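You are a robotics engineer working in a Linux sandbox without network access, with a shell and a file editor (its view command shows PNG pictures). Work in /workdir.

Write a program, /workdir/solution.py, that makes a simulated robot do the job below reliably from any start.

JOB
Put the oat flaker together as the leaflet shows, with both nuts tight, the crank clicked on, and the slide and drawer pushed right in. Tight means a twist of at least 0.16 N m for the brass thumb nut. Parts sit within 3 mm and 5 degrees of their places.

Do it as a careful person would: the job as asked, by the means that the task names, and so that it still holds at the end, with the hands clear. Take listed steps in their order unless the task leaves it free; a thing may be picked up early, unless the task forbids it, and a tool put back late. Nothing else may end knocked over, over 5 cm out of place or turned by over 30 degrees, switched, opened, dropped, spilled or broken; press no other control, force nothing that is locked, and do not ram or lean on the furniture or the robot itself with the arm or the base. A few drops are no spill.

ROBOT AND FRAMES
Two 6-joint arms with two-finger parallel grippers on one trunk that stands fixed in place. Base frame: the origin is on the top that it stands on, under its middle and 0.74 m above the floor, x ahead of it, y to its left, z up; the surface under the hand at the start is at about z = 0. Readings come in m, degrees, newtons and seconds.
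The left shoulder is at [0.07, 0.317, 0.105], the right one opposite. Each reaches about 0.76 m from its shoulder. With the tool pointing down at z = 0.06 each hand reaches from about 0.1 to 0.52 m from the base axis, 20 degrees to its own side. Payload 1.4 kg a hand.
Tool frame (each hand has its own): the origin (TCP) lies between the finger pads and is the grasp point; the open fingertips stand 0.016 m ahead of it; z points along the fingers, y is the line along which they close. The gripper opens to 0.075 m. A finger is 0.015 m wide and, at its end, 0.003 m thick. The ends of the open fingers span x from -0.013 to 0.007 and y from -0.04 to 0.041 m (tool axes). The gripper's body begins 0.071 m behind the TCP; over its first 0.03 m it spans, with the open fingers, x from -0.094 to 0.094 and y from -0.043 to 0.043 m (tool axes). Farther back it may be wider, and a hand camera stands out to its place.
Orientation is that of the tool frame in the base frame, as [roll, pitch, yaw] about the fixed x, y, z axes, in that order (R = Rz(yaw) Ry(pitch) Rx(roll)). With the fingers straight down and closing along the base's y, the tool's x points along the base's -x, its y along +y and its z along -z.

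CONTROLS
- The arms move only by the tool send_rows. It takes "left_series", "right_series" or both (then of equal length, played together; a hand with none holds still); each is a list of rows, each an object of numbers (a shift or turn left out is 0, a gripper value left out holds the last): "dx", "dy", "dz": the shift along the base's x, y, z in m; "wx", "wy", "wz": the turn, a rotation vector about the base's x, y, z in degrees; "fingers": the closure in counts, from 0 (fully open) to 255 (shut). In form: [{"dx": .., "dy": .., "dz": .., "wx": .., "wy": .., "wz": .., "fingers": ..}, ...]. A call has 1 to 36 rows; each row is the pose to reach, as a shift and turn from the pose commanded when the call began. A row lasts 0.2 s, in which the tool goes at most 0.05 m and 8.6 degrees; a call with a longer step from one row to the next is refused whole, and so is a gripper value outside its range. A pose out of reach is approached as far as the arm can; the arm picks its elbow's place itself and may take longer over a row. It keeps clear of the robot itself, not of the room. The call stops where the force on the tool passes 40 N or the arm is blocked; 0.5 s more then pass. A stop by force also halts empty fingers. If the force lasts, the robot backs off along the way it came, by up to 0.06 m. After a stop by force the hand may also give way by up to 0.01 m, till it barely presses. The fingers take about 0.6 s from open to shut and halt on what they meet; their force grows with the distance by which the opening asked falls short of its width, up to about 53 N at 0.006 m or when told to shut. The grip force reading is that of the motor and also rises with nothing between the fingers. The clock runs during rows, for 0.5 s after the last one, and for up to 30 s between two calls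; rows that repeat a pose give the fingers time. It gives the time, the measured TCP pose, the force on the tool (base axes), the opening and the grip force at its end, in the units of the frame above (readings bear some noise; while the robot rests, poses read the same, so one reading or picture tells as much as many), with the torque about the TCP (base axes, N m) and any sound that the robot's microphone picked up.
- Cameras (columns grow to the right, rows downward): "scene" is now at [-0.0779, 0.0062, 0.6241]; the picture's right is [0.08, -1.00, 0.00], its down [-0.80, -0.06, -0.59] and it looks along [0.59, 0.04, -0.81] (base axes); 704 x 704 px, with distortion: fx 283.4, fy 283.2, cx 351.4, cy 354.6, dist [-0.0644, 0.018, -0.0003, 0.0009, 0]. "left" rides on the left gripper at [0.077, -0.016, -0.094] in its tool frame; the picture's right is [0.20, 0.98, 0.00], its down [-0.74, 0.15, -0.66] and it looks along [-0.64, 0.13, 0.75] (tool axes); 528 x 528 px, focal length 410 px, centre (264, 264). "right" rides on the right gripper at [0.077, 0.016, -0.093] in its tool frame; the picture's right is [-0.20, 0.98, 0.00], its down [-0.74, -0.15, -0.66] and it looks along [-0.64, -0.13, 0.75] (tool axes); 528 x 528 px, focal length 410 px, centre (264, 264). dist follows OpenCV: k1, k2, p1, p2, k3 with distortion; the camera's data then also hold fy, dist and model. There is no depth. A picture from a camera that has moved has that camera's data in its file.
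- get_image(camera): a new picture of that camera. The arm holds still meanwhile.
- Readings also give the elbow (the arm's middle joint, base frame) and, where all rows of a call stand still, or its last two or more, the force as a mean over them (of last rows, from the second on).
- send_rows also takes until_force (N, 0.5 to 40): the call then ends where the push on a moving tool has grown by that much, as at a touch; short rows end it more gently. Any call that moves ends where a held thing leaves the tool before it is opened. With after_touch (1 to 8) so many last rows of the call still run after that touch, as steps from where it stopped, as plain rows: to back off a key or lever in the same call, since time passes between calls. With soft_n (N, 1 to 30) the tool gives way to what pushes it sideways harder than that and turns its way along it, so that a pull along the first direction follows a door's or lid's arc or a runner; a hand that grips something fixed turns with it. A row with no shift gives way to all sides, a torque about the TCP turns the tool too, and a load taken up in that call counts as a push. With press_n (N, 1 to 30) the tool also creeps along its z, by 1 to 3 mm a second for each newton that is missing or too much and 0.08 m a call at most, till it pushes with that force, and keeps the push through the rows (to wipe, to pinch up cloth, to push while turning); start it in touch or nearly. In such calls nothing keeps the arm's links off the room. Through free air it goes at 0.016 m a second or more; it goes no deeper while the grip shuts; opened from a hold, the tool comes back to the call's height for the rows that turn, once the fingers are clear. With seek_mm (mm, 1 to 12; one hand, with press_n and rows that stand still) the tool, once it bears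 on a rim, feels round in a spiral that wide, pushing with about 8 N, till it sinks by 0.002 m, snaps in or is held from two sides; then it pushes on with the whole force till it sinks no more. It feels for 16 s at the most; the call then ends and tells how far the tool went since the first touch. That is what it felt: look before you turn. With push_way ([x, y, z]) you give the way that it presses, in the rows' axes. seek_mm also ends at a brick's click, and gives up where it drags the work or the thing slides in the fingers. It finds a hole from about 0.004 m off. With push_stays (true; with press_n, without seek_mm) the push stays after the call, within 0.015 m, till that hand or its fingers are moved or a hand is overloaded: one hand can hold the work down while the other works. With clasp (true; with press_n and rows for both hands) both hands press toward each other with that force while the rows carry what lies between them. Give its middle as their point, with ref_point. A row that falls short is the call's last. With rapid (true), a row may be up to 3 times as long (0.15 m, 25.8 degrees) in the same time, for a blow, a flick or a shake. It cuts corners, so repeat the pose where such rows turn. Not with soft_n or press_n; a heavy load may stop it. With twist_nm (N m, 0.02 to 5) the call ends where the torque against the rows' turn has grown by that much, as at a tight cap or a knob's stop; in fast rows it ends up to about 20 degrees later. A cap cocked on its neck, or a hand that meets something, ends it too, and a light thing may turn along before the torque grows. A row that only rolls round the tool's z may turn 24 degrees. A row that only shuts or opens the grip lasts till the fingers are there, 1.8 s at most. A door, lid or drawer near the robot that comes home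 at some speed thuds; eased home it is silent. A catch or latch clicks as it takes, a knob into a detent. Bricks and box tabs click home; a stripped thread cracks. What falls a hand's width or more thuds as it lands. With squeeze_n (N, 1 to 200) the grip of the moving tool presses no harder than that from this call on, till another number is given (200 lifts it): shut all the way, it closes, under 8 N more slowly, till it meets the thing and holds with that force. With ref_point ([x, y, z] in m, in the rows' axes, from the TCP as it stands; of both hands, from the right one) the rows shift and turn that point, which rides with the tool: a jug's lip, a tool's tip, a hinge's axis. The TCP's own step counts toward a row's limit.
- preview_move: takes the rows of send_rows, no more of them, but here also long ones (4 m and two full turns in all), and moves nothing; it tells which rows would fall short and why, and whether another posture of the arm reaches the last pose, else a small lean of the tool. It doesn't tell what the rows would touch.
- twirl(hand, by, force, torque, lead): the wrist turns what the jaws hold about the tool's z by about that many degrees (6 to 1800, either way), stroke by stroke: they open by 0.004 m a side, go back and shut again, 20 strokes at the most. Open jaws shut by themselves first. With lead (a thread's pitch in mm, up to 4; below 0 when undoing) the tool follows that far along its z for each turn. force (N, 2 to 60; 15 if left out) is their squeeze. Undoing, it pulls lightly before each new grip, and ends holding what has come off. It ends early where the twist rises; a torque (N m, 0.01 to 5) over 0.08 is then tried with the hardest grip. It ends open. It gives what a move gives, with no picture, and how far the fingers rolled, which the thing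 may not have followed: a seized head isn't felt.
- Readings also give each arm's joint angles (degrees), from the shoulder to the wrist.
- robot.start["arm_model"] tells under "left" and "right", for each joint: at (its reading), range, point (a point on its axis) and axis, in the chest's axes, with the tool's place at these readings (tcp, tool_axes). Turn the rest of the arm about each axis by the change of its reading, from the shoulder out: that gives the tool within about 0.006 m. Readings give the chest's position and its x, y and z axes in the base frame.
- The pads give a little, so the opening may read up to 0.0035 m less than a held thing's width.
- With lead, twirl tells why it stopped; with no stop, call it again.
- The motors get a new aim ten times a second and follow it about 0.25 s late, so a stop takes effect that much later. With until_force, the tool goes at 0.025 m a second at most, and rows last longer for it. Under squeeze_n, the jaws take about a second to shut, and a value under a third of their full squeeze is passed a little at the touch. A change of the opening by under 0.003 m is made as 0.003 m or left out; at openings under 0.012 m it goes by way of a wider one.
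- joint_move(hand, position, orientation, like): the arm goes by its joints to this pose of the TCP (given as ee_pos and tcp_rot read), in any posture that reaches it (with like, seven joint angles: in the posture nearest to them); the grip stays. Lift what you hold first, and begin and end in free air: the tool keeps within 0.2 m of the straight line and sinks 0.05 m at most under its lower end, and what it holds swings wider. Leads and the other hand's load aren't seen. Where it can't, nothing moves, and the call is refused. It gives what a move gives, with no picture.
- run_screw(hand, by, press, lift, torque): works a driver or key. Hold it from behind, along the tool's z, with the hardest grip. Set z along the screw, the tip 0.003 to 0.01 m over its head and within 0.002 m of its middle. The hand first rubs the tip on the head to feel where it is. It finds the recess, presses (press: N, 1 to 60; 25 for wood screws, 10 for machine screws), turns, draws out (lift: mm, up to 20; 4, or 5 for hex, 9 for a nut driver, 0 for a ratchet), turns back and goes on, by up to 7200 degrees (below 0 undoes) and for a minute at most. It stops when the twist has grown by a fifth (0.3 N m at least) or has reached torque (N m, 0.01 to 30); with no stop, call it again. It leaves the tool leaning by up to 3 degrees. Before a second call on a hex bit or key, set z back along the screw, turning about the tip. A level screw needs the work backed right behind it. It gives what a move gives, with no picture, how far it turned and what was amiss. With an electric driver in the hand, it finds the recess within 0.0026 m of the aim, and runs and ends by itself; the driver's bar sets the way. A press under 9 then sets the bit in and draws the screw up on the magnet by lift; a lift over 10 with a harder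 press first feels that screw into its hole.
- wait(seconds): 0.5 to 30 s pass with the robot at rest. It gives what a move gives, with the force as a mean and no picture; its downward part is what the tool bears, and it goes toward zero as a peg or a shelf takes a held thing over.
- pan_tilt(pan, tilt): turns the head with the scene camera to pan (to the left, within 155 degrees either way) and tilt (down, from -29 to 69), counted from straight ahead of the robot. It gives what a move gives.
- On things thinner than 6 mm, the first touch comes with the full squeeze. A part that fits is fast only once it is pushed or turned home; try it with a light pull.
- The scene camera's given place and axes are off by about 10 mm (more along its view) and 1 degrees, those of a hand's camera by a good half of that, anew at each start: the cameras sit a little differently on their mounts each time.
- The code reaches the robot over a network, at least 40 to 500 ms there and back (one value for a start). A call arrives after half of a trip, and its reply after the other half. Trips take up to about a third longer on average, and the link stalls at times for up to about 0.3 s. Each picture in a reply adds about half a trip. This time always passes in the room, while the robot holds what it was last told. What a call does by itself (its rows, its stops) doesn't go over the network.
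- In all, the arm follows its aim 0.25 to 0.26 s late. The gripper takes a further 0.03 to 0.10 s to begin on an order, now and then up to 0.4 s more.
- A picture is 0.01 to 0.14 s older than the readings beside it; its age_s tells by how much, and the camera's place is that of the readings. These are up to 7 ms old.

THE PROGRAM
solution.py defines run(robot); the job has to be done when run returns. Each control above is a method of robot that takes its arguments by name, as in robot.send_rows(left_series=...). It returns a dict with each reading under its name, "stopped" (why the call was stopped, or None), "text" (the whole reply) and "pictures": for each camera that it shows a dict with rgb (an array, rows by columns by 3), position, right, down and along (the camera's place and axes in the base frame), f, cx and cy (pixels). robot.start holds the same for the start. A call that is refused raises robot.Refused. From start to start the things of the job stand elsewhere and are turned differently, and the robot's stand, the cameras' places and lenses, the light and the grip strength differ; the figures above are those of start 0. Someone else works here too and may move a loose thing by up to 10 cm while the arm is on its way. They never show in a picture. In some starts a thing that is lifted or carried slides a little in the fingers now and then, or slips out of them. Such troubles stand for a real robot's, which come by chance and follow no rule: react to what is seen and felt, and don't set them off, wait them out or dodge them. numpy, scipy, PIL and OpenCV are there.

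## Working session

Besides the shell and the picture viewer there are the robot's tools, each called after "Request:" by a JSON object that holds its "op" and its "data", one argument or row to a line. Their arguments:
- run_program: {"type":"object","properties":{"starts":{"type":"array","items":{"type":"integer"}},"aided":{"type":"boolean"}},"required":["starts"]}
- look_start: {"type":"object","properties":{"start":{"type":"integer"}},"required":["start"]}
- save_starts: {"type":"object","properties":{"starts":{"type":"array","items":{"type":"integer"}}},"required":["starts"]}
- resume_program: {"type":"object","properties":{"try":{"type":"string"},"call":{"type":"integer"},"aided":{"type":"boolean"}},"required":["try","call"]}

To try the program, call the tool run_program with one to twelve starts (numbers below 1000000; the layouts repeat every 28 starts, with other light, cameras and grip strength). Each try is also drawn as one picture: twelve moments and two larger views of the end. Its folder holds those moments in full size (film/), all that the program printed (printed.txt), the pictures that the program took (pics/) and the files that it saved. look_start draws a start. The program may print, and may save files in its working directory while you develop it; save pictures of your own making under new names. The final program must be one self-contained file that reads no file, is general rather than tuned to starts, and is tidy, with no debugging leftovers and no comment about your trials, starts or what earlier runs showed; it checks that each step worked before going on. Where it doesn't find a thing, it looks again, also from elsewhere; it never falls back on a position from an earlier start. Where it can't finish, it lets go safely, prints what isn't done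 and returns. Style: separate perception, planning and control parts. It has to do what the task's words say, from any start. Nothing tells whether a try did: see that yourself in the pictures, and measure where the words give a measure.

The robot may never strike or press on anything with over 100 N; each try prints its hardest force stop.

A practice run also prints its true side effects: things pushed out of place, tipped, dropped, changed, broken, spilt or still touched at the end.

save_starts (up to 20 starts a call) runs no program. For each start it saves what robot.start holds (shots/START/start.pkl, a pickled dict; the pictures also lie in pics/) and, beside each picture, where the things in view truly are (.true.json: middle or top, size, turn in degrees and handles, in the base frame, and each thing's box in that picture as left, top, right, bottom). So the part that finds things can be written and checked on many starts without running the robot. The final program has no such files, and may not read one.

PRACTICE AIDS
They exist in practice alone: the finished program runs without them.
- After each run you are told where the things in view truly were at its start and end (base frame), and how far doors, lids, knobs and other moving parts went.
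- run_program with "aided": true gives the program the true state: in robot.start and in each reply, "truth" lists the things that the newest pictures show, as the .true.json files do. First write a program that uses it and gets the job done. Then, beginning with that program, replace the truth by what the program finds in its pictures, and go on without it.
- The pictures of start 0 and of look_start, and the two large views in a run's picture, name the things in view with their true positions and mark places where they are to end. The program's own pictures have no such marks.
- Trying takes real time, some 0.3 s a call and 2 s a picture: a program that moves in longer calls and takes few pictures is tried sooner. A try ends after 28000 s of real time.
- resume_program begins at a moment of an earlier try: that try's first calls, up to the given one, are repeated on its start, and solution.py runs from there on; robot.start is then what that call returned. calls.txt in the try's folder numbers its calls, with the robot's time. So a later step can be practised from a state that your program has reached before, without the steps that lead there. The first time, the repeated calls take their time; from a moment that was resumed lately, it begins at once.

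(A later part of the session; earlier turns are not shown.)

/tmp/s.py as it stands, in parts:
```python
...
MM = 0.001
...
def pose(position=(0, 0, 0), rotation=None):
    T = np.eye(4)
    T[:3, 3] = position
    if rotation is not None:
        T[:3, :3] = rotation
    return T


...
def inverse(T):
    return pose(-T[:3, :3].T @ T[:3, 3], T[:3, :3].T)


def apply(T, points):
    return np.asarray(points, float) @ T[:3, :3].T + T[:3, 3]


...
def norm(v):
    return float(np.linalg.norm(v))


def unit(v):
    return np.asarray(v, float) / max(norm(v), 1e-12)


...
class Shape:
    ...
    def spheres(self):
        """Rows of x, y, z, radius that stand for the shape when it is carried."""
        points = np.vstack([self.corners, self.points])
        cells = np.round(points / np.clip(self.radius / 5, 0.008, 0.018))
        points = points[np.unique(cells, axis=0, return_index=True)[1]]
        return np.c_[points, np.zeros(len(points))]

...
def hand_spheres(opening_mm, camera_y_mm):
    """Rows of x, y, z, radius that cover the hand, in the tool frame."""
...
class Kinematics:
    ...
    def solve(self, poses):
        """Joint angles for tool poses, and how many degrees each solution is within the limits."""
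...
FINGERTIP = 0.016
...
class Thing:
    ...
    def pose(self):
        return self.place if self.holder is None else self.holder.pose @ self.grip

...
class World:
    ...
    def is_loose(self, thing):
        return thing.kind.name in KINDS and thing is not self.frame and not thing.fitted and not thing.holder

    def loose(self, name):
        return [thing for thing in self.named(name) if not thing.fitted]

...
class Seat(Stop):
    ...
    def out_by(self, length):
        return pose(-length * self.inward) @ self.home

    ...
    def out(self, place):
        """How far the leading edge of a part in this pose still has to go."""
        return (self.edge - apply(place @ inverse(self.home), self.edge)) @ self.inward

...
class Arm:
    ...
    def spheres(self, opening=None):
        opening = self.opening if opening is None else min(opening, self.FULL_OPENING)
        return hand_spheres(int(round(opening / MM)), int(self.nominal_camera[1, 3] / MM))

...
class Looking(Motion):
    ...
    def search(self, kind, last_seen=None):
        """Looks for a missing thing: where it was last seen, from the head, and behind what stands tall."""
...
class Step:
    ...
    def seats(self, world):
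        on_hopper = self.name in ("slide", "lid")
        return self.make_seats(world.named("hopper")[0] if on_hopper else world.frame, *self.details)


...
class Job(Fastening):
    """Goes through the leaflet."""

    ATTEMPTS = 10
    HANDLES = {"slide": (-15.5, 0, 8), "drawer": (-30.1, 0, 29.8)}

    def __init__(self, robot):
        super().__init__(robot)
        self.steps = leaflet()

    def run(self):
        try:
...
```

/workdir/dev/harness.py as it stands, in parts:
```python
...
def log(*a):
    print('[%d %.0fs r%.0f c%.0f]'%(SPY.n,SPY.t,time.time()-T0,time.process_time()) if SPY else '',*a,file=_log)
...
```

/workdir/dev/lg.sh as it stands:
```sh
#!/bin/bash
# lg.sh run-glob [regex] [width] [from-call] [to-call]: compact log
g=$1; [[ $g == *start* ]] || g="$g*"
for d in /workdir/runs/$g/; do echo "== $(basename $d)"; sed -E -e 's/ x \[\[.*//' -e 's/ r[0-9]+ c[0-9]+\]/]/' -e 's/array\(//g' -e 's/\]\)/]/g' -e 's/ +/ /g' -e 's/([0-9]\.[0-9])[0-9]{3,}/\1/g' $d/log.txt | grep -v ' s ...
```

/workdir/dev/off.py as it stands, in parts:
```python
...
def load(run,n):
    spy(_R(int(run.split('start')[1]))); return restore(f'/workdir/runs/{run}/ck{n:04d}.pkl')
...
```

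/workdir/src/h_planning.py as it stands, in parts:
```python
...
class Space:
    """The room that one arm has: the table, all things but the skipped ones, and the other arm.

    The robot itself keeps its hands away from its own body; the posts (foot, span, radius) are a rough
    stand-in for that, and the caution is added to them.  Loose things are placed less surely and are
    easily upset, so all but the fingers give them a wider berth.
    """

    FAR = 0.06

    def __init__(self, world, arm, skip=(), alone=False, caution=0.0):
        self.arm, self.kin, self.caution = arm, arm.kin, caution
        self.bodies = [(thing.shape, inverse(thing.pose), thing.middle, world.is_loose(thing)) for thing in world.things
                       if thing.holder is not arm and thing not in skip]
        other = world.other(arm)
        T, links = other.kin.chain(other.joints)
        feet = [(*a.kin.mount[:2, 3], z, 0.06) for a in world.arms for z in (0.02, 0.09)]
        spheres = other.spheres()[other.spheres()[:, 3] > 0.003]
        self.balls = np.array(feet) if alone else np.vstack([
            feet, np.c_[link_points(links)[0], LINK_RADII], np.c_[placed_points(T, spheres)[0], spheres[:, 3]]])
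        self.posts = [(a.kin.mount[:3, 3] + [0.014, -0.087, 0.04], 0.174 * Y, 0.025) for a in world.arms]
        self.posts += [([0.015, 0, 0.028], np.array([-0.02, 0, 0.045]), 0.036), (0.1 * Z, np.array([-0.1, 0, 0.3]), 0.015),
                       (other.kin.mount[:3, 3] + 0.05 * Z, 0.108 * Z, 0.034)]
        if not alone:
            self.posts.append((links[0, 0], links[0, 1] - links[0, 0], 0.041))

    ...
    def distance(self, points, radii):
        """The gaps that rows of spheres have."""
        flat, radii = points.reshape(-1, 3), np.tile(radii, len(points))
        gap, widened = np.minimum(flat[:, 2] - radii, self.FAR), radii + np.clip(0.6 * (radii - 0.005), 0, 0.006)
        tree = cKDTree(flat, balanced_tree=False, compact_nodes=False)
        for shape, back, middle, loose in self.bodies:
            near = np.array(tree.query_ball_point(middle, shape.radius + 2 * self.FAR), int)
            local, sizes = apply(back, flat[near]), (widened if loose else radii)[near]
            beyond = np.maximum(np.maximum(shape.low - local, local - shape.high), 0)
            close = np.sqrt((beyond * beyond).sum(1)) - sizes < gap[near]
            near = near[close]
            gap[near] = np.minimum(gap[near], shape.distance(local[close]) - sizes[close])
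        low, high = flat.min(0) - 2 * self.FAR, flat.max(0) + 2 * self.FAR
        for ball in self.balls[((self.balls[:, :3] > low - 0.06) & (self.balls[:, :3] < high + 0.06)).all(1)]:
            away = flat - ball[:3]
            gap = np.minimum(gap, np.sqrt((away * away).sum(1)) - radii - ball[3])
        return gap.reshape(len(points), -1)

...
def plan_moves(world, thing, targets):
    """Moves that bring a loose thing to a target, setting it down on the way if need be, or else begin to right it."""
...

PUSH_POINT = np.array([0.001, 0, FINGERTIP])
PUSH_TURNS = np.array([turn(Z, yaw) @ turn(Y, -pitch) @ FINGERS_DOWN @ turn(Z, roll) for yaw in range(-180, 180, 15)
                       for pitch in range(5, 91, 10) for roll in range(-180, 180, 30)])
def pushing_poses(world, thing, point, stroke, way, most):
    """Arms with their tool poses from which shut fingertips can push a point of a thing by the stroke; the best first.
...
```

```bash
cd /workdir && sed -n '500,$p' src/h_planning.py; cat > /tmp/lg.py <<'EOF'
exec(open('/workdir/dev/off.py').read())
# link gaps of the plans made from each checkpoint of a run
OLD=Space.room
def room2(self, joints, spheres):
    _, gaps, guard = self.gaps(joints, spheres)
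    guard = np.interp(guard.min(1), [-0.1, -0.006, 0.008, 0.016, 0.05], [-0.01, 0.0005, 0.003, 0.01, self.FAR])
    links = np.interp(gaps[:, len(spheres):].min(1), [0.006, 0.013, 0.025, self.FAR], [0, 0.003, 0.025, self.FAR])
    return np.min([gaps.min(1), guard, links], axis=0)
for st in map(int,sys.argv[1:]):
    run='072_start%d'%st; L=open(f'/workdir/runs/{run}/log.txt').read(); out=[]
    for n in re.findall(r'\[(\d+) [^\n]*CHECKPOINT',L)[:-1]:
        s=load(run,int(n)); k=len([c for c in re.findall(r'\[(\d+) [^\n]*CHECKPOINT',L) if int(c)<int(n)]); step=s.steps[k]
        parts=sorted(s.world.loose(step.name),key=lambda t:norm(t.middle-s.world.frame.middle))
        if not parts: continue
        t=parts[0]; res=[]
        for f in (OLD,room2):
            Space.room=f; m=plan_moves(s.world,t,step.seats(s.world))
            if not m: res.append((0,0)); break
            g=1
            for mv in m:
                sp=Space(s.world,mv.arm,[t],alone=True); S=mv.arm.spheres(0.03)
                for stop in (mv.source,mv.target):
                    G=sp.gaps(mv.arm.kin.solve(stop.place@t.kind.grasps[mv.grasp])[0],S)[1][:,len(S):].min(); g=min(g,G)
            res.append((len(m),round(g*1e3)))
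            if g>0.013: break
        if len(res)>1 or not res[0][0]: out.append('%s %s'%(step.title,res))
    print(st,'; '.join(out),flush=True)
EOF
(timeout 560 python3 /tmp/lg.py 137 151 152 153 154 155 > /tmp/o1 2>&1 & timeout 560 python3 /tmp/lg.py 156 157 158 159 160 161 > /tmp/o2 2>&1; wait); cat /tmp/o1 /tmp/o2
```

```text
def pushing_poses(world, thing, point, stroke, way, most):
    """Arms with their tool poses from which shut fingertips can push a point of a thing by the stroke; the best first.

    The hand comes from as far off as the way says, and slants against the stroke by so much at the most.
    Good poses leave room, spare the elbow and slant little, least of all sideways, which cocks a part in its guide.
    """
    slant = np.degrees(np.arccos(np.clip(PUSH_TURNS[:, :3, 2] @ unit(stroke), -1, 1)))
    tools, slant = pose(point) @ PUSH_TURNS[slant <= most] @ pose(-PUSH_POINT), slant[slant <= most]
    sideways = np.degrees(np.arcsin(np.abs(tools[:, :3, 2] @ np.cross(Z, unit(stroke))).clip(0, 1)))
    found = []
    for arm in world.arms:
        spheres, able, cost = arm.spheres(0), np.arange(len(tools)), slant + 2 * np.maximum(sideways - 18, 0)
        around, pushed = Space(world, arm, [thing], alone=True), spheres[spheres[:, 2] < 0.005]
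        for step in (0 * stroke, stroke, stroke / 2, way):
            joints, slack = arm.kin.solve(pose(step) @ tools[able])
            able, joints = able[slack > 5], joints[slack > 5]
            if len(able):
                room = around.room(joints, spheres)
                own = placed_points(inverse(thing.pose) @ tools[able], pushed)
                own = (thing.shape.distance(own.reshape(-1, 3)).reshape(len(able), -1) - pushed[:, 3]).min(1)
                cost[able] += 800 * np.maximum(0.012 - room, 0) + 0.5 * np.maximum(12 - slack[slack > 5], 0)
                cost[able] += 0.3 * np.maximum(joints[:, 2] - 150, 0)
                able = able[(room > 0.003) & (own > 0.002)]
        found += [(cost[k], arm, tools[k]) for k in able]
    return [row[1:] for row in sorted(found, key=lambda row: row[0])[:3]]
137 drawer [(2, 5), (2, 9)]
151 
152 drawer [(1, 3), (2, 16)]
153 slide [(0, 0)]
154 crank [(3, 9), (3, 37)]; drawer [(2, 5), (1, 60)]
155 back left bush [(0, 0)]; crank [(3, 12), (3, 21)]; drawer [(2, 5), (2, 26)]
156 crank [(2, 8), (2, 38)]; drawer [(2, 5), (1, 53)]
157 drawer [(2, 5), (1, 54)]
158 
159 slide [(1, 6), (2, 24)]; drawer [(1, 1), (1, 60)]
160 crank [(2, 11), (2, 33)]; drawer [(1, 7), (1, 7)]
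161 drawer [(2, 4), (1, 51)]
```

```bash
cd /workdir && python3 - <<'EOF'
def sub(p,a,b):
    s=open(p).read(); assert s.count(a)==1,(p,a); open(p,'w').write(s.replace(a,b))
p='/workdir/src/h_planning.py'
sub(p,"""    easily upset, so all but the fingers give them a wider berth.
""","""    easily upset, so all but the fingers give them a wider berth; the arm's links give one to fitted parts, too.
""")
sub(p,"""        self.bodies = [(thing.shape, inverse(thing.pose), thing.middle, world.is_loose(thing)) for thing in world.things
                       if thing.holder is not arm and thing not in skip]
""","""        self.bodies = [(thing.shape, inverse(thing.pose), thing.middle,
                        0.005 if world.is_loose(thing) else 0.03 if thing.fitted else np.inf)
                       for thing in world.things if thing.holder is not arm and thing not in skip]
""")
sub(p,"""        gap, widened = np.minimum(flat[:, 2] - radii, self.FAR), radii + np.clip(0.6 * (radii - 0.005), 0, 0.006)
        tree = cKDTree(flat, balanced_tree=False, compact_nodes=False)
        for shape, back, middle, loose in self.bodies:
""","""        gap, tree = np.minimum(flat[:, 2] - radii, self.FAR), cKDTree(flat, balanced_tree=False, compact_nodes=False)
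        for shape, back, middle, widened_from in self.bodies:
""")
sub(p,"""apply(back, flat[near]), (widened if loose else radii)[near]
""","""apply(back, flat[near]), radii[near] + np.clip(0.6 * (radii[near] - widened_from), 0, 0.006)
""")
sub(p,"""PUSH_POINT = np.array([0.001, 0, FINGERTIP])
""","""PUSH_POINT, TIP_CORNER = np.array([0.001, 0, FINGERTIP]), np.array([0.005, 0.003, 0])
""")
sub(p,"""    tools, slant = pose(point) @ PUSH_TURNS[slant <= most] @ pose(-PUSH_POINT), slant[slant <= most]
""","""    tools, slant = PUSH_TURNS[slant <= most], slant[slant <= most]
    leading = PUSH_POINT + TIP_CORNER * np.clip(unit(stroke) @ tools[:, :3, :3] / 0.5, -1, 1)
    tools[:, :3, 3] = point - np.einsum("nij,nj->ni", tools[:, :3, :3], leading)
""")
sub(p,"""from which shut fingertips can push a point of a thing by the stroke; the best first.
""","""from which shut fingertips can push a point of a thing by the stroke; the best first.
""")
sub(p,"""    The hand comes from as far off as the way says, and slants against the stroke by so much at the most.
""","""    The hand comes from as far off as the way says, and slants against the stroke by so much at the most; it is the
    leading corner of its tips that meets the point.
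""")
sub(p,"""    leading corner of its tips that meets the point.
    Good poses leave room, spare the elbow and slant little, least of all sideways, which cocks a part in its guide.
""","""    leading corner of its tips that meets the point.  Good poses leave room, spare the elbow and slant little,
    least of all sideways, which cocks a part in its guide.
""")
sub('/workdir/src/m_job.py',"ATTEMPTS = 10","ATTEMPTS = 14")
EOF
python3 dev/build.py /tmp/s.py; cat > /tmp/c.py <<'EOF'
exec(open('/workdir/dev/off.py').read())
print(sorted(set((hand_spheres(30,16)[:,3]*1e3).round())))
s=load('072_start159',int(re.search(r'\[(\d+) [^\n]*CHECKPOINT hopper',open('/workdir/runs/072_start159/log.txt').read()).group(1)))
t=s.world.loose('slide')[0]; step=[x for x in s.steps if x.name=='slide'][0]
print([(m.arm.side,m.grasp) for m in plan_moves(s.world,t,step.seats(s.world))])
for st in (137,151,152,153,154,155,156,157,158,159,160,161):
    run='072_start%d'%st
    L=open(f'/workdir/runs/{run}/log.txt').read(); out=[]
    for nm,d,title in (('drawer',0.046,'drawer'),('drawer',0.02,'drawer'),('slide',0.02,'slide'),('crank',0,'crank')):
        s=load(run,int(re.search(r'\[(\d+) [^\n]*CHECKPOINT '+title,L).group(1)))
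        step=[x for x in s.steps if x.name==nm][0]; t,seat=step.part,step.seat
        if nm=='crank': stroke,pt,most=0.002*seat.inward,apply(t.place,[0,-0.0197,0]),35
        else:
            t.place=seat.out_by(d); stroke=seat.inward*(d+0.002); pt=apply(t.place,np.array(s.HANDLES[nm])*MM); most=60
        r=pushing_poses(s.world,t,pt,stroke,-0.02*unit(stroke),most)
        if not r: out.append(nm+' none'); continue
        a,T=r[0]; q=a.kin.solve(T)[0][0]
        out.append('%s %s e%.0f l%2.0f d%.0f'%(nm,'L' if a is s.left else 'R',q[2],abs(np.degrees(np.arcsin(T[:3,2]@np.cross(Z,unit(stroke))))),np.degrees(np.arcsin(-T[2,2]))))
    print(st,' | '.join(out))
EOF
python3 /tmp/c.py
```

```text
undefined set()
unused defs set()
unused globals set()
set-only attrs set()
unused local resting {'_place'}
lines 3132 long []
[np.float64(2.0), np.float64(3.0), np.float64(4.0), np.float64(6.0), np.float64(8.0), np.float64(11.0), np.float64(12.0), np.float64(14.0), np.float64(20.0), np.float64(34.0), np.float64(38.0)]
[('right', 15), ('left', 6)]
137 drawer L e140 l12 d35 | drawer R e148 l14 d15 | slide R e145 l14 d5 | crank R e150 l15 d5
151 drawer R e139 l 0 d35 | drawer R e154 l 1 d25 | slide L e138 l14 d5 | crank R e114 l 1 d25
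152 drawer R e139 l 1 d35 | drawer R e143 l 1 d25 | slide R e148 l 2 d15 | crank R e118 l15 d25
153 drawer R e152 l13 d35 | drawer R e152 l 1 d25 | slide R e147 l15 d15 | crank R e118 l 1 d25
154 drawer L e123 l 0 d45 | drawer L e152 l13 d25 | slide L e149 l15 d5 | crank R e143 l14 d15
155 drawer R e122 l 0 d45 | drawer R e152 l14 d25 | slide L e149 l15 d5 | crank R e144 l14 d15
156 drawer R e122 l 0 d45 | drawer R e151 l13 d25 | slide L e149 l16 d5 | crank R e144 l15 d15
157 drawer L e124 l 1 d45 | drawer R e147 l12 d25 | slide R e149 l13 d5 | crank R e142 l16 d15
158 drawer R e143 l 1 d35 | drawer R e154 l 1 d25 | slide R e147 l16 d15 | crank R e115 l 1 d25
159 drawer L e123 l 0 d45 | drawer R e152 l14 d25 | slide L e149 l15 d5 | crank R e142 l15 d15
160 drawer R e144 l12 d35 | drawer R e143 l 0 d25 | slide L e148 l15 d5 | crank R e123 l 0 d25
161 drawer R e122 l 0 d45 | drawer L e151 l14 d25 | slide L e148 l15 d5 | crank R e147 l14 d15
```

```bash
cd /workdir && sed -i 's/else 0.03 if thing.fitted else np.inf/else 0.038 if thing.fitted else np.inf/' src/h_planning.py && cat > /tmp/lg.py <<'EOF'
exec(open('/workdir/dev/off.py').read())
OLDI=Space.__init__
def init_old(self,*a,**k):
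    OLDI(self,*a,**k); self.bodies=[(*b[:3],b[3] if b[3]<0.01 else np.inf) for b in self.bodies]
for st in map(int,sys.argv[1:]):
    run='072_start%d'%st; L=open(f'/workdir/runs/{run}/log.txt').read(); out=[]
    C=re.findall(r'\[(\d+) [^\n]*CHECKPOINT',L)
    for k,n in enumerate(C[:-1]):
        if k<4: continue
        s=load(run,int(n)); step=s.steps[k]
        parts=sorted(s.world.loose(step.name),key=lambda t:norm(t.middle-s.world.frame.middle))
        if not parts: continue
        t=parts[0]; res=[]
        for f in (init_old,OLDI):
            Space.__init__=f; m=plan_moves(s.world,t,step.seats(s.world))
            res.append([(x.arm.side[0],x.grasp) for x in m or []])
        if res[0]!=res[1]: out.append('%s %s'%(step.title,res))
    print(st,'; '.join(out),flush=True)
EOF
(timeout 570 python3 /tmp/lg.py 137 151 152 153 154 155 > /tmp/o1 2>&1 & timeout 570 python3 /tmp/lg.py 156 157 158 159 160 161 > /tmp/o2 2>&1; wait); cat /tmp/o1 /tmp/o2; python3 dev/build.py /tmp/s.py; cp -r src snap/s23
```

```text
137 
151 
152 
153 
154 
155 
156 
157 
158 
159 slide [[('l', 6)], [('r', 15), ('l', 6)]]
160 
161 
undefined set()
unused defs set()
unused globals set()
set-only attrs set()
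unused local resting {'_place'}
lines 3132 long []
```

Request:
{"op": "run_program", "data": {
  "starts": [154,160,161,162,163,164,165,166,167,168,169,170],
  "aided": false
}}

```text
start 154: the program ran to its end; ended at 1552 s after 855 calls; force stops 0; side effects: none; picture: runs/073_start154/film.png
truly, at the start (base frame, m): bronze bush middle [0.221, 0.018, 0.011], turned 155.0 degrees; bronze bush middle [0.202, 0.104, 0.011], turned -105.0 degrees; bronze bush middle [0.518, 0.112, 0.011], turned -46.0 degrees; bronze bush middle [0.54, 0.027, 0.011], turned 53.0 degrees; long roller middle [0.399, 0.228, 0.024], turned -151.0 degrees; short roller middle [0.45, 0.264, 0.024], turned 29.0 degrees; clear guard middle [0.228, 0.275, 0.035], turned -73.0 degrees; bearing clamp middle [0.458, 0.476, 0.012], turned -67.0 degrees; clear guard middle [0.274, 0.289, 0.035], turned -73.0 degrees; bearing clamp middle [0.357, 0.47, 0.012], turned -175.0 degrees; oat hopper middle [0.609, -0.094, 0.056], turned -157.0 degrees; feed slide middle [0.304, -0.319, 0.009], turned -170.0 degrees; hopper lid middle [0.482, -0.366, 0.02], turned -90.0 degrees; flake drawer middle [0.168, -0.423, 0.029], turned 47.0 degrees; brass thumb nut middle [0.191, -0.055, 0.008], turned 87.0 degrees; brass thumb nut middle [0.111, -0.17, 0.008], turned 59.0 degrees
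truly, at the end (base frame, m): bronze bush middle [0.365, 0.051, 0.119], turned -90.0 degrees; bronze bush middle [0.334, -0.051, 0.119], turned -90.0 degrees; bronze bush middle [0.335, 0.051, 0.119], turned 90.0 degrees; long roller middle [0.334, -0.005, 0.118], turned 0.0 degrees; short roller middle [0.365, -0.001, 0.118], turned 0.0 degrees; clear guard middle [0.312, 0.0, 0.108], turned -90.0 degrees; bearing clamp middle [0.349, -0.051, 0.136], turned -90.0 degrees; bearing clamp middle [0.349, 0.051, 0.136], turned 90.0 degrees; oat hopper middle [0.351, 0.001, 0.188], turned -90.0 degrees; feed slide middle [0.339, 0.0, 0.167], turned -90.0 degrees; hopper lid middle [0.351, 0.0, 0.257], turned 0.0 degrees; flake drawer middle [0.33, 0.0, 0.047], turned -90.0 degrees; brass thumb nut middle [0.35, 0.051, 0.156], turned 121.0 degrees; brass thumb nut middle [0.35, -0.051, 0.156], turned 92.0 degrees; flaker crank middle [0.334, -0.115, 0.081], turned 1.0 degrees; follower middle [0.275, -0.975, 0.02], turned -90.0 degrees
The flaker is put together.

start 160: the program ran to its end; ended at 1637 s after 834 calls; force stops 0; side effects: none; picture: runs/073_start160/film.png
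truly, at the start (base frame, m): bronze bush middle [0.223, -0.116, 0.011], turned 156.0 degrees; bronze bush middle [0.119, 0.099, 0.011], turned -62.0 degrees; bronze bush middle [0.173, 0.0, 0.011], turned -38.0 degrees; bronze bush middle [0.49, -0.007, 0.011], turned 157.0 degrees; long roller middle [0.444, 0.191, 0.024], turned -169.0 degrees; short roller middle [0.504, 0.21, 0.024], turned 12.0 degrees; clear guard middle [0.236, 0.238, 0.035], turned -82.0 degrees; bearing clamp middle [0.318, 0.154, 0.012], turned 37.0 degrees; clear guard middle [0.283, 0.245, 0.035], turned -82.0 degrees; bearing clamp middle [0.376, 0.427, 0.012], turned 40.0 degrees; oat hopper middle [0.494, -0.135, 0.056], turned -156.0 degrees; feed slide middle [0.246, -0.352, 0.009], turned -37.0 degrees; hopper lid middle [0.478, -0.465, 0.02], turned 2.0 degrees; flake drawer middle [0.331, -0.506, 0.029], turned 171.0 degrees; brass thumb nut middle [0.215, -0.175, 0.008], turned -75.0 degrees; brass thumb nut middle [0.132, -0.142, 0.008], turned 37.0 degrees
truly, at the end (base frame, m): bronze bush middle [0.335, 0.001, 0.119], turned 90.0 degrees; long roller middle [0.335, -0.055, 0.119], turned 0.0 degrees; short roller middle [0.365, -0.049, 0.119], turned 0.0 degrees; clear guard middle [0.312, -0.05, 0.108], turned -90.0 degrees; bearing clamp middle [0.349, 0.001, 0.136], turned 90.0 degrees; bearing clamp middle [0.35, -0.101, 0.136], turned 90.0 degrees; oat hopper middle [0.35, -0.05, 0.188], turned -89.0 degrees; feed slide middle [0.338, -0.051, 0.167], turned -89.0 degrees; hopper lid middle [0.349, -0.051, 0.257], turned 91.0 degrees; flake drawer middle [0.33, -0.051, 0.047], turned -90.0 degrees; brass thumb nut middle [0.35, 0.001, 0.156], turned -36.0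 degrees; flaker crank middle [0.336, -0.165, 0.082], turned 0.0 degrees
The flaker is put together.

start 161: the program ran to its end; ended at 1770 s after 985 calls; force stops 0; side effects: none; picture: runs/073_start161/film.png
truly, at the start (base frame, m): bronze bush middle [0.487, -0.014, 0.011], turned -85.0 degrees; bronze bush middle [0.24, 0.11, 0.011], turned 73.0 degrees; bronze bush middle [0.417, 0.467, 0.011], turned 54.0 degrees; long roller middle [0.432, 0.24, 0.024], turned 163.0 degrees; short roller middle [0.494, 0.228, 0.024], turned -17.0 degrees; clear guard middle [0.246, 0.376, 0.035], turned -60.0 degrees; bearing clamp middle [0.251, 0.516, 0.012], turned 118.0 degrees; clear guard middle [0.287, 0.4, 0.035], turned -60.0 degrees; bearing clamp middle [0.267, 0.193, 0.012], turned -168.0 degrees; oat hopper middle [0.545, -0.133, 0.056], turned -166.0 degrees; feed slide middle [0.329, -0.277, 0.009], turned 106.0 degrees; hopper lid middle [0.592, -0.349, 0.02], turned -12.0 degrees; flake drawer middle [0.23, -0.41, 0.029], turned -67.0 degrees; brass thumb nut middle [0.163, -0.032, 0.008], turned -28.0 degrees; brass thumb nut middle [0.191, -0.159, 0.008], turned -112.0 degrees; flaker crank middle [0.281, -0.168, 0.01], turned -25.0 degrees
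truly, at the end (base frame, m): long roller middle [0.334, -0.006, 0.118], turned 0.0 degrees; short roller middle [0.365, 0.001, 0.118], turned 0.0 degrees; bearing clamp middle [0.35, -0.051, 0.136], turned 92.0 degrees; clear guard middle [0.312, 0.0, 0.108], turned -90.0 degrees; bearing clamp middle [0.35, 0.051, 0.136], turned -90.0 degrees; oat hopper middle [0.349, 0.001, 0.188], turned -90.0 degrees; feed slide middle [0.338, 0.001, 0.167], turned -90.0 degrees; hopper lid middle [0.348, 0.001, 0.257], turned 90.0 degrees; flake drawer middle [0.33, 0.0, 0.047], turned -90.0 degrees; brass thumb nut middle [0.35, 0.051, 0.156], turned 17.0 degrees; brass thumb nut middle [0.35, -0.051, 0.156], turned -54.0 degrees; flaker crank middle [0.334, -0.115, 0.081], turned 177.0 degrees; slotted block middle [0.264, 0.387, 0.009], turned -60.0 degrees; follower middle [0.275, -0.975, 0.02], turned -90.0 degrees
The flaker is put together.

start 162: the program ran to its end; ended at 1555 s after 916 calls; force stops 0; side effects: none; picture: runs/073_start162/film.png
truly, at the start (base frame, m): bronze bush middle [0.203, -0.058, 0.011], turned -176.0 degrees; bronze bush middle [0.23, -0.005, 0.011], turned 175.0 degrees; bronze bush middle [0.247, 0.176, 0.011], turned -107.0 degrees; bronze bush middle [0.52, 0.221, 0.011], turned -124.0 degrees; long roller middle [0.381, 0.204, 0.024], turned 166.0 degrees; short roller middle [0.443, 0.194, 0.024], turned -14.0 degrees; clear guard middle [0.266, 0.352, 0.035], turned -102.0 degrees; bearing clamp middle [0.381, 0.401, 0.012], turned -144.0 degrees; clear guard middle [0.313, 0.343, 0.035], turned -102.0 degrees; oat hopper middle [0.542, -0.027, 0.056], turned -169.0 degrees; feed slide middle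 [0.394, -0.327, 0.009], turned 54.0 degrees; hopper lid middle [0.594, -0.292, 0.02], turned -117.0 degrees; flake drawer middle [0.189, -0.414, 0.029], turned -139.0 degrees; brass thumb nut middle [0.226, -0.117, 0.008], turned -152.0 degrees; brass thumb nut middle [0.243, -0.163, 0.008], turned 83.0 degrees; flaker crank middle [0.386, -0.181, 0.01], turned -6.0 degrees
truly, at the end (base frame, m): bronze bush middle [0.365, 0.051, 0.119], turned -90.0 degrees; bronze bush middle [0.335, -0.051, 0.119], turned -90.0 degrees; long roller middle [0.335, -0.005, 0.118], turned 1.0 degrees; short roller middle [0.365, -0.001, 0.119], turned 0.0 degrees; clear guard middle [0.312, 0.0, 0.108], turned 90.0 degrees; bearing clamp middle [0.35, 0.051, 0.136], turned -90.0 degrees; bearing clamp middle [0.349, -0.051, 0.136], turned -90.0 degrees; oat hopper middle [0.351, 0.001, 0.188], turned -90.0 degrees; feed slide middle [0.339, 0.001, 0.167], turned -89.0 degrees; hopper lid middle [0.351, 0.001, 0.257], turned -90.0 degrees; flake drawer middle [0.33, 0.0, 0.047], turned -90.0 degrees; brass thumb nut middle [0.35, 0.051, 0.156], turned -112.0 degrees; brass thumb nut middle [0.35, -0.051, 0.156], turned 78.0 degrees; flaker crank middle [0.336, -0.115, 0.081], turned -1.0 degrees; slotted block middle [0.281, 0.349, 0.009], turned -103.0 degrees; follower middle [0.275, -0.975, 0.02], turned -90.0 degrees
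The flaker is put together.

start 163: the program ran to its end; ended at 1755 s after 878 calls; force stops 0; side effects: none; picture: runs/073_start163/film.png
truly, at the start (base frame, m): bronze bush middle [0.232, -0.108, 0.011], turned -114.0 degrees; bronze bush middle [0.144, 0.427, 0.011], turned 101.0 degrees; long roller middle [0.391, 0.301, 0.024], turned -176.0 degrees; short roller middle [0.453, 0.312, 0.024], turned 5.0 degrees; clear guard middle [0.207, 0.338, 0.035], turned -98.0 degrees; clear guard middle [0.254, 0.331, 0.035], turned -98.0 degrees; oat hopper middle [0.56, -0.113, 0.056], turned -63.0 degrees; feed slide middle [0.432, -0.241, 0.009], turned -84.0 degrees; hopper lid middle [0.429, -0.383, 0.02], turned 76.0 degrees; flake drawer middle [0.254, -0.376, 0.029], turned -161.0 degrees; brass thumb nut middle [0.151, -0.005, 0.008], turned -178.0 degrees; brass thumb nut middle [0.065, -0.066, 0.008], turned 72.0 degrees; flaker crank middle [0.342, -0.135, 0.01], turned -5.0 degrees; roller rest middle [0.422, 0.31, 0.012], turned -85.0 degrees; slotted block middle [0.23, 0.334, 0.009], turned -98.0 degrees; leaflet middle [0.628, 0.382, 0.133], turned -89.0 degrees
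truly, at the end (base frame, m): bronze bush middle [0.365, 0.101, 0.119], turned -90.0 degrees; bronze bush middle [0.335, -0.001, 0.119], turned 90.0 degrees; long roller middle [0.334, 0.045, 0.118], turned 0.0 degrees; short roller middle [0.365, 0.051, 0.118], turned 0.0 degrees; clear guard middle [0.312, 0.05, 0.108], turned 90.0 degrees; bearing clamp middle [0.349, -0.001, 0.136], turned 90.0 degrees; bearing clamp middle [0.35, 0.1, 0.136], turned 90.0 degrees; oat hopper middle [0.35, 0.05, 0.188], turned -90.0 degrees; feed slide middle [0.339, 0.051, 0.167], turned -90.0 degrees; hopper lid middle [0.35, 0.049, 0.257], turned 180.0 degrees; flake drawer middle [0.33, 0.05, 0.047], turned -90.0 degrees; brass thumb nut middle [0.35, 0.101, 0.156], turned -122.0 degrees; brass thumb nut middle [0.35, -0.001, 0.156], turned 21.0 degrees; flaker crank middle [0.336, -0.065, 0.081], turned 2.0 degrees; follower middle [0.275, -0.925, 0.02], turned -90.0 degrees; slotted block middle [0.227, 0.335, 0.009], turned -98.0 degrees
The flaker is put together.

start 164: the program ran to its end; ended at 1594 s after 908 calls; force stops 0; side effects: none; picture: runs/073_start164/film.png
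truly, at the start (base frame, m): bronze bush middle [0.147, 0.086, 0.011], turned 61.0 degrees; bronze bush middle [0.176, 0.234, 0.011], turned -120.0 degrees; bronze bush middle [0.207, -0.001, 0.011], turned 134.0 degrees; bronze bush middle [0.496, 0.136, 0.011], turned -130.0 degrees; long roller middle [0.391, 0.359, 0.024], turned -163.0 degrees; short roller middle [0.449, 0.383, 0.024], turned 17.0 degrees; clear guard middle [0.166, 0.454, 0.035], turned -98.0 degrees; clear guard middle [0.214, 0.447, 0.035], turned -98.0 degrees; bearing clamp middle [0.308, 0.55, 0.012], turned -88.0 degrees; oat hopper middle [0.625, 0.095, 0.056], turned 168.0 degrees; feed slide middle [0.423, -0.182, 0.009], turned -14.0 degrees; hopper lid middle [0.639, -0.176, 0.02], turned -29.0 degrees; flake drawer middle [0.36, -0.321, 0.029], turned -60.0 degrees; brass thumb nut middle [0.221, 0.103, 0.008], turned -40.0 degrees; brass thumb nut middle [0.234, -0.157, 0.008], turned -100.0 degrees; flaker crank middle [0.364, -0.067, 0.01], turned 0.0 degrees
truly, at the end (base frame, m): bronze bush middle [0.335, 0.049, 0.119], turned 90.0 degrees; long roller middle [0.335, 0.095, 0.118], turned 0.0 degrees; short roller middle [0.365, 0.1, 0.119], turned 0.0 degrees; clear guard middle [0.312, 0.1, 0.108], turned 90.0 degrees; bearing clamp middle [0.349, 0.049, 0.136], turned 90.0 degrees; bearing clamp middle [0.35, 0.152, 0.136], turned -90.0 degrees; oat hopper middle [0.351, 0.101, 0.188], turned -90.0 degrees; feed slide middle [0.339, 0.101, 0.167], turned -90.0 degrees; hopper lid middle [0.35, 0.1, 0.257], turned 0.0 degrees; flake drawer middle [0.33, 0.1, 0.047], turned -90.0 degrees; brass thumb nut middle [0.35, 0.151, 0.156], turned 13.0 degrees; brass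 thumb nut middle [0.35, 0.049, 0.156], turned -67.0 degrees; flaker crank middle [0.336, -0.015, 0.081], turned 0.0 degrees; slotted block middle [0.186, 0.45, 0.009], turned -98.0 degrees; follower middle [0.275, -0.875, 0.02], turned -90.0 degrees
The flaker is put together.

start 165: the program ran to its end; ended at 1580 s after 857 calls; force stops 0; side effects: none; picture: runs/073_start165/film.png
truly, at the start (base frame, m): bronze bush middle [0.248, -0.048, 0.011], turned -43.0 degrees; bronze bush middle [0.115, 0.147, 0.011], turned 42.0 degrees; bronze bush middle [0.14, 0.034, 0.011], turned 1.0 degrees; long roller middle [0.423, 0.258, 0.024], turned -153.0 degrees; short roller middle [0.476, 0.292, 0.024], turned 27.0 degrees; clear guard middle [0.344, 0.461, 0.035], turned -121.0 degrees; bearing clamp middle [0.262, 0.221, 0.012], turned -49.0 degrees; clear guard middle [0.385, 0.436, 0.035], turned -121.0 degrees; bearing clamp middle [0.186, 0.489, 0.012], turned -28.0 degrees; oat hopper middle [0.621, -0.088, 0.056], turned 6.0 degrees; feed slide middle [0.295, -0.215, 0.009], turned 73.0 degrees; hopper lid middle [0.587, -0.289, 0.02], turned -69.0 degrees; flake drawer middle [0.39, -0.369, 0.029], turned 77.0 degrees; brass thumb nut middle [0.216, -0.119, 0.008], turned 106.0 degrees; brass thumb nut middle [0.138, -0.163, 0.008], turned 23.0 degrees; flaker crank middle [0.332, -0.12, 0.01], turned -5.0 degrees
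truly, at the end (base frame, m): bronze bush middle [0.365, -0.001, 0.119], turned -90.0 degrees; bronze bush middle [0.335, -0.001, 0.119], turned -90.0 degrees; long roller middle [0.335, 0.045, 0.118], turned 1.0 degrees; short roller middle [0.365, 0.05, 0.118], turned 0.0 degrees; clear guard middle [0.312, 0.05, 0.108], turned 90.0 degrees; bearing clamp middle [0.35, 0.102, 0.136], turned -90.0 degrees; bearing clamp middle [0.349, -0.001, 0.136], turned -90.0 degrees; oat hopper middle [0.35, 0.05, 0.188], turned -90.0 degrees; feed slide middle [0.338, 0.049, 0.167], turned -90.0 degrees; hopper lid middle [0.349, 0.049, 0.257], turned 0.0 degrees; flake drawer middle [0.33, 0.05, 0.047], turned -90.0 degrees; brass thumb nut middle [0.35, 0.101, 0.156], turned 171.0 degrees; brass thumb nut middle [0.35, -0.001, 0.156], turned 42.0 degrees; flaker crank middle [0.336, -0.065, 0.082], turned 0.0 degrees; follower middle [0.275, -0.925, 0.02], turned -90.0 degrees; slotted block middle [0.362, 0.449, 0.009], turned -122.0 degrees
The flaker is put together.

start 166: the program ran to its end; ended at 1432 s after 921 calls; force stops 0; side effects: none; picture: runs/073_start166/film.png
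truly, at the start (base frame, m): bronze bush middle [0.226, 0.059, 0.011], turned -57.0 degrees; bronze bush middle [0.484, 0.429, 0.011], turned 124.0 degrees; bronze bush middle [0.475, -0.043, 0.011], turned 42.0 degrees; bronze bush middle [0.116, -0.108, 0.011], turned 48.0 degrees; long roller middle [0.407, 0.265, 0.024], turned 155.0 degrees; short roller middle [0.466, 0.244, 0.024], turned -25.0 degrees; clear guard middle [0.251, 0.233, 0.035], turned -67.0 degrees; bearing clamp middle [0.125, 0.183, 0.012], turned -15.0 degrees; clear guard middle [0.295, 0.252, 0.035], turned -67.0 degrees; bearing clamp middle [0.286, 0.417, 0.012], turned 124.0 degrees; oat hopper middle [0.565, -0.153, 0.056], turned -165.0 degrees; feed slide middle [0.323, -0.259, 0.009], turned -84.0 degrees; hopper lid middle [0.462, -0.449, 0.02], turned 107.0 degrees; flake drawer middle [0.205, -0.414, 0.029], turned -61.0 degrees; brass thumb nut middle [0.307, -0.154, 0.008], turned -99.0 degrees; brass thumb nut middle [0.187, -0.244, 0.008], turned 19.0 degrees
truly, at the end (base frame, m): bronze bush middle [0.335, -0.051, 0.119], turned 90.0 degrees; long roller middle [0.335, -0.005, 0.118], turned 1.0 degrees; short roller middle [0.365, 0.001, 0.118], turned 0.0 degrees; bearing clamp middle [0.35, 0.051, 0.136], turned 90.0 degrees; clear guard middle [0.312, 0.0, 0.108], turned -90.0 degrees; bearing clamp middle [0.35, -0.05, 0.136], turned 90.0 degrees; oat hopper middle [0.35, 0.0, 0.188], turned -90.0 degrees; feed slide middle [0.338, -0.001, 0.167], turned -90.0 degrees; hopper lid middle [0.35, -0.001, 0.257], turned -179.0 degrees; flake drawer middle [0.33, 0.0, 0.047], turned -90.0 degrees; brass thumb nut middle [0.35, 0.051, 0.156], turned -65.0 degrees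; brass thumb nut middle [0.35, -0.051, 0.156], turned 43.0 degrees; flaker crank middle [0.336, -0.115, 0.081], turned 2.0 degrees; follower middle [0.275, -0.975, 0.02], turned -90.0 degrees
The flaker is put together.

start 167: the program ran to its end; ended at 1715 s after 915 calls; force stops 0; side effects: none; picture: runs/073_start167/film.png
truly, at the start (base frame, m): bronze bush middle [0.328, 0.031, 0.011], turned -128.0 degrees; bronze bush middle [0.234, 0.314, 0.011], turned 21.0 degrees; bronze bush middle [0.263, 0.152, 0.011], turned -111.0 degrees; bronze bush middle [0.495, 0.372, 0.011], turned 51.0 degrees; long roller middle [0.437, 0.149, 0.024], turned -166.0 degrees; short roller middle [0.497, 0.17, 0.024], turned 14.0 degrees; clear guard middle [0.219, 0.236, 0.035], turned -96.0 degrees; bearing clamp middle [0.307, 0.344, 0.012], turned -153.0 degrees; clear guard middle [0.267, 0.231, 0.035], turned -96.0 degrees; bearing clamp middle [0.501, 0.448, 0.012], turned 128.0 degrees; oat hopper middle [0.569, -0.158, 0.056], turned 173.0 degrees; feed slide middle [0.241, -0.339, 0.009], turned 170.0 degrees; hopper lid middle [0.468, -0.385, 0.02], turned 98.0 degrees; flake drawer middle [0.162, -0.478, 0.029], turned -11.0 degrees; brass thumb nut middle [0.257, -0.214, 0.008], turned -62.0 degrees; brass thumb nut middle [0.217, -0.162, 0.008], turned 125.0 degrees
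truly, at the end (base frame, m): bronze bush middle [0.365, -0.049, 0.119], turned -90.0 degrees; bronze bush middle [0.335, -0.049, 0.119], turned 90.0 degrees; long roller middle [0.335, -0.106, 0.118], turned 0.0 degrees; short roller middle [0.365, -0.1, 0.119], turned 0.0 degrees; clear guard middle [0.312, -0.1, 0.108], turned -90.0 degrees; bearing clamp middle [0.35, -0.049, 0.136], turned -90.0 degrees; bearing clamp middle [0.35, -0.152, 0.136], turned 90.0 degrees; oat hopper middle [0.35, -0.1, 0.188], turned -90.0 degrees; feed slide middle [0.339, -0.099, 0.167], turned -90.0 degrees; hopper lid middle [0.351, -0.1, 0.257], turned 180.0 degrees; flake drawer middle [0.33, -0.099, 0.047], turned -90.0 degrees; brass thumb nut middle [0.35, -0.049, 0.156], turned 163.0 degrees; flaker crank middle [0.335, -0.215, 0.081], turned 174.0 degrees
The flaker is put together.

start 168: the program ran to its end; ended at 1325 s after 856 calls; force stops 0; side effects: none; picture: runs/073_start168/film.png
truly, at the start (base frame, m): bronze bush middle [0.239, 0.005, 0.011], turned -32.0 degrees; bronze bush middle [0.336, 0.433, 0.011], turned -167.0 degrees; bronze bush middle [0.25, 0.19, 0.011], turned -81.0 degrees; bronze bush middle [0.273, 0.601, 0.011], turned -26.0 degrees; long roller middle [0.386, 0.261, 0.024], turned -168.0 degrees; short roller middle [0.446, 0.28, 0.024], turned 12.0 degrees; clear guard middle [0.22, 0.431, 0.035], turned -99.0 degrees; bearing clamp middle [0.472, 0.466, 0.012], turned -42.0 degrees; clear guard middle [0.267, 0.423, 0.035], turned -99.0 degrees; bearing clamp middle [0.296, 0.317, 0.012], turned 73.0 degrees; oat hopper middle [0.539, 0.021, 0.056], turned -166.0 degrees; feed slide middle [0.234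, -0.181, 0.009], turned 147.0 degrees; hopper lid middle [0.536, -0.271, 0.02], turned -86.0 degrees; flake drawer middle [0.227, -0.362, 0.029], turned 21.0 degrees; brass thumb nut middle [0.119, -0.019, 0.008], turned 84.0 degrees; brass thumb nut middle [0.139, -0.115, 0.008], turned 13.0 degrees
truly, at the end (base frame, m): bronze bush middle [0.335, -0.001, 0.119], turned -90.0 degrees; long roller middle [0.335, 0.044, 0.118], turned 0.0 degrees; short roller middle [0.365, 0.05, 0.119], turned 0.0 degrees; clear guard middle [0.312, 0.05, 0.108], turned 90.0 degrees; bearing clamp middle [0.35, 0.0, 0.136], turned -89.0 degrees; bearing clamp middle [0.349, 0.101, 0.136], turned 90.0 degrees; oat hopper middle [0.35, 0.05, 0.188], turned -90.0 degrees; feed slide middle [0.339, 0.05, 0.167], turned -90.0 degrees; hopper lid middle [0.35, 0.049, 0.257], turned 0.0 degrees; flake drawer middle [0.33, 0.049, 0.047], turned -90.0 degrees; brass thumb nut middle [0.35, 0.101, 0.156], turned 165.0 degrees; brass thumb nut middle [0.35, -0.001, 0.156], turned 57.0 degrees; flaker crank middle [0.336, -0.065, 0.081], turned 1.0 degrees; slotted block middle [0.24, 0.427, 0.009], turned -98.0 degrees; follower middle [0.275, -0.925, 0.02], turned -90.0 degrees
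The flaker is put together.

start 169: the program ran to its end; ended at 1487 s after 844 calls; force stops 0; side effects: none; picture: runs/073_start169/film.png
truly, at the start (base frame, m): bronze bush middle [0.482, -0.019, 0.011], turned -1.0 degrees; bronze bush middle [0.478, 0.14, 0.011], turned -65.0 degrees; bronze bush middle [0.494, 0.08, 0.011], turned 53.0 degrees; bronze bush middle [0.23, 0.149, 0.011], turned 110.0 degrees; long roller middle [0.443, 0.306, 0.024], turned 172.0 degrees; short roller middle [0.506, 0.304, 0.024], turned -8.0 degrees; clear guard middle [0.272, 0.337, 0.035], turned -120.0 degrees; bearing clamp middle [0.295, 0.553, 0.012], turned 78.0 degrees; clear guard middle [0.313, 0.312, 0.035], turned -120.0 degrees; oat hopper middle [0.602, -0.169, 0.056], turned -155.0 degrees; feed slide middle [0.305, -0.265, 0.009], turned 64.0 degrees; hopper lid middle [0.469, -0.355, 0.02], turned 15.0 degrees; flake drawer middle [0.291, -0.402, 0.029], turned -6.0 degrees; brass thumb nut middle [0.198, 0.009, 0.008], turned 67.0 degrees; brass thumb nut middle [0.157, -0.102, 0.008], turned -155.0 degrees; flaker crank middle [0.43, -0.092, 0.01], turned -8.0 degrees
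truly, at the end (base frame, m): bronze bush middle [0.334, -0.001, 0.119], turned -90.0 degrees; bronze bush middle [0.365, -0.001, 0.119], turned 90.0 degrees; long roller middle [0.335, 0.045, 0.118], turned 0.0 degrees; short roller middle [0.365, 0.049, 0.118], turned 0.0 degrees; clear guard middle [0.312, 0.05, 0.108], turned 90.0 degrees; bearing clamp middle [0.349, 0.101, 0.136], turned 90.0 degrees; bearing clamp middle [0.349, -0.001, 0.136], turned 90.0 degrees; oat hopper middle [0.35, 0.049, 0.188], turned -90.0 degrees; feed slide middle [0.338, 0.049, 0.167], turned -89.0 degrees; hopper lid middle [0.35, 0.049, 0.257], turned 90.0 degrees; flake drawer middle [0.33, 0.051, 0.047], turned -90.0 degrees; brass thumb nut middle [0.35, 0.101, 0.156], turned 138.0 degrees; brass thumb nut middle [0.35, -0.001, 0.156], turned -109.0 degrees; flaker crank middle [0.334, -0.065, 0.081], turned 173.0 degrees; follower middle [0.275, -0.925, 0.02], turned -90.0 degrees; slotted block middle [0.289, 0.326, 0.009], turned -121.0 degrees
The flaker is put together.

start 170: the program ran to its end; ended at 1402 s after 822 calls; force stops 0; side effects: none; picture: runs/073_start170/film.png
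truly, at the start (base frame, m): bronze bush middle [0.253, 0.35, 0.011], turned 179.0 degrees; bronze bush middle [0.375, 0.101, 0.011], turned 162.0 degrees; bronze bush middle [0.543, -0.052, 0.011], turned 138.0 degrees; bronze bush middle [0.332, 0.191, 0.011], turned -159.0 degrees; long roller middle [0.447, 0.164, 0.024], turned -175.0 degrees; short roller middle [0.509, 0.175, 0.024], turned 5.0 degrees; clear guard middle [0.144, 0.173, 0.035], turned -67.0 degrees; bearing clamp middle [0.472, 0.325, 0.012], turned -74.0 degrees; clear guard middle [0.189, 0.191, 0.035], turned -67.0 degrees; bearing clamp middle [0.398, 0.438, 0.012], turned 29.0 degrees; oat hopper middle [0.548, -0.17, 0.056], turned 90.0 degrees; feed slide middle [0.223, -0.275, 0.009], turned 95.0 degrees; hopper lid middle [0.524, -0.327, 0.02], turned -76.0 degrees; flake drawer middle [0.387, -0.501, 0.029], turned 70.0 degrees; brass thumb nut middle [0.212, -0.052, 0.008], turned -133.0 degrees; brass thumb nut middle [0.232, -0.185, 0.008], turned 75.0 degrees
truly, at the end (base frame, m): bronze bush middle [0.365, 0.001, 0.119], turned -90.0 degrees; bronze bush middle [0.335, 0.001, 0.119], turned -90.0 degrees; long roller middle [0.334, -0.055, 0.118], turned -1.0 degrees; short roller middle [0.365, -0.049, 0.119], turned 0.0 degrees; clear guard middle [0.312, -0.05, 0.108], turned -90.0 degrees; bearing clamp middle [0.35, 0.001, 0.136], turned -90.0 degrees; bearing clamp middle [0.35, -0.101, 0.136], turned 90.0 degrees; oat hopper middle [0.351, -0.049, 0.188], turned -91.0 degrees; feed slide middle [0.339, -0.049, 0.167], turned -91.0 degrees; hopper lid middle [0.35, -0.05, 0.257], turned -1.0 degrees; flake drawer middle [0.33, -0.049, 0.047], turned -90.0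 degrees; brass thumb nut middle [0.35, 0.001, 0.156], turned -137.0 degrees; flaker crank middle [0.333, -0.165, 0.081], turned 177.0 degrees
The flaker is put together.
```

```bash
cd /workdir && python3 /tmp/st2.py 073 | cut -c1-170; N=8 dev/lg.sh 073 'TROUBLE|BUG|no path|shove|retrace|leant|SQUAR' 120; for f in runs/073_start*/log.txt; do awk '/CHECKPOINT hopper/{a=1} /CHECKPOINT drawer/{a=0} a&&/pushed/{p=1; if ($0 !~ /None/) printf "STOP "} /CHECKPOINT slide/{p=0; printf "| "} a&&p&&/error (drawer|slide)/{sub(/.*error [a-z]* \[ */,""); printf "%s ", $1}' $f | sed "s|^|${f:14:3} |"; echo -n "; "; done
```

```text
154 0 808 l lat   1 down 46 tx [-0.6 -0.5 -0.6] d1 [-3. -2.  4.] F1 [-1.  2.  0.] dend [ 0. -3.  3.] Fend [-8.  1. -0.]
160 0 790 r lat  14 down 35 tx [-0.6 -0.1 -0.8] d1 [-5. -3. -3.] F1 [-2. -2. -1.] dend [-3. -1. -2.] Fend [-9. -1.  0.]
161 0 937 r lat   2 down 45 tx [-0.6  0.5 -0.6] d1 [-5.  1.  1.] F1 [-2. -1. -0.] dend [-1.  2.  2.] Fend [-8.  0.  0.]
162 0 869 l lat  -0 down 46 tx [-0.6 -0.5 -0.6] d1 [-4. -1.  2.] F1 [-1.  1.  1.] dend [-1.  0.  1.] Fend [-9.  2. -0.]
163 0 821 l lat -13 down 34 tx [-0.3  0.6 -0.7] d1 [-5.  2. -0.] F1 [-2.  1.  0.] dend [-2.  1. -2.] Fend [-8.  1. -0.]
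164 0 862 l lat  -3 down 39 tx [-0.6 -0.  -0.8] d1 [-4.  1. -0.] F1 [-1. -1.  2.] dend [-2.  2. -4.] Fend [-8. -1.  0.]
165 0 810 l lat -12 down 35 tx [-0.3  0.6 -0.7] d1 [-5.  2. -2.] F1 [-1.  1. -0.] dend [-4.  0. -4.] Fend [-9.  1. -1.]
166 0 875 r lat   1 down 43 tx [-0.6  0.5 -0.6] d1 [-5.  1.  0.] F1 [-2. -2. -0.] dend [-3.  1. -1.] Fend [-9. -2. -0.]
167 0 870 r lat   0 down 39 tx [-0.6  0.  -0.8] d1 [-5. -0. -1.] F1 [-2.  1.  1.] dend [-4. -3. -4.] Fend [-9.  0. -1.]
168 0 809 l lat -14 down 44 tx [-0.5  0.6 -0.7] d1 [-4. -0.  0.] F1 [-1.  2. -0.] dend [-2.  1. -0.] Fend [-10.   2.  -0.]
169 0 797 l lat -15 down 34 tx [-0.6  0.1 -0.8] d1 [-6.  4. -3.] F1 [-2.  1. -2.] dend [-2.  4. -3.] Fend [-8.  0.  1.]
170 0 778 r lat   2 down 44 tx [-0.6 -0.5 -0.6] d1 [-5.  1. -0.] F1 [-1. -2. -1.] dend [-3. -0. -1.] Fend [-9. -1. -2.]
== 073_start154
== 073_start160
== 073_start161
[188 340s] shove bush [424.76 -51.9 10.55] [ -0. -25. 0.] left [-0.21 -0.37 -0.91]
[201 383s] shove bush [425.39 -55.42 10.55] [ -0. -60. 0.] left [-0.21 -0.37 -0.91]
[251 464s] TROUBLE front right bush an arm was stopped: stopped in row 1 (right hand): the held thing left the tool; the
[799 1450s] TROUBLE slide an arm was stopped: stopped in row 26 (right hand): the held thing left the tool; the commande
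== 073_start162
[477 755s] TROUBLE right nut the nut is not where it lay
[752 1278s] TROUBLE slide an arm was stopped: left hand out of reach, approached as far as the arm can
== 073_start163
== 073_start164
== 073_start165
[481 879s] TROUBLE right nut an arm was stopped: right hand out of reach, approached as far as the arm can
== 073_start166
[374 492s] TROUBLE left clamp an arm was stopped: stopped in row 3 (left hand): the held thing left the tool; the comman
[570 847s] TROUBLE right nut an arm was stopped: stopped in row 4 (right hand): the held thing left the tool; the comman
== 073_start167
[88 160s] TROUBLE back left bush an arm was stopped: stopped in row 5 (right hand): the held thing left the tool; the co
== 073_start168
[638 1026s] TROUBLE hopper the hopper sits badly
== 073_start169
[614 1102s] TROUBLE hopper the hopper is not where it lay
== 073_start170
154 0.06 | 0.1 ; 160 -1.43 -0.66 | -0.09 ; 161 0.06 | 0.33 ; 162 -0.18 | 0.22 ; 163 -0.92 | -0.62 0.73 ; 164 0.44 | 0.67 ; 165 0.05 | 0.4 ; 166 0.34 | 0.52 ; 167 -0.01 | 0.18 ; 168 0.53 | 0.2 ; 169 0.42 | 0.37 ; 170 -0.15 | 0.32 ; 
```

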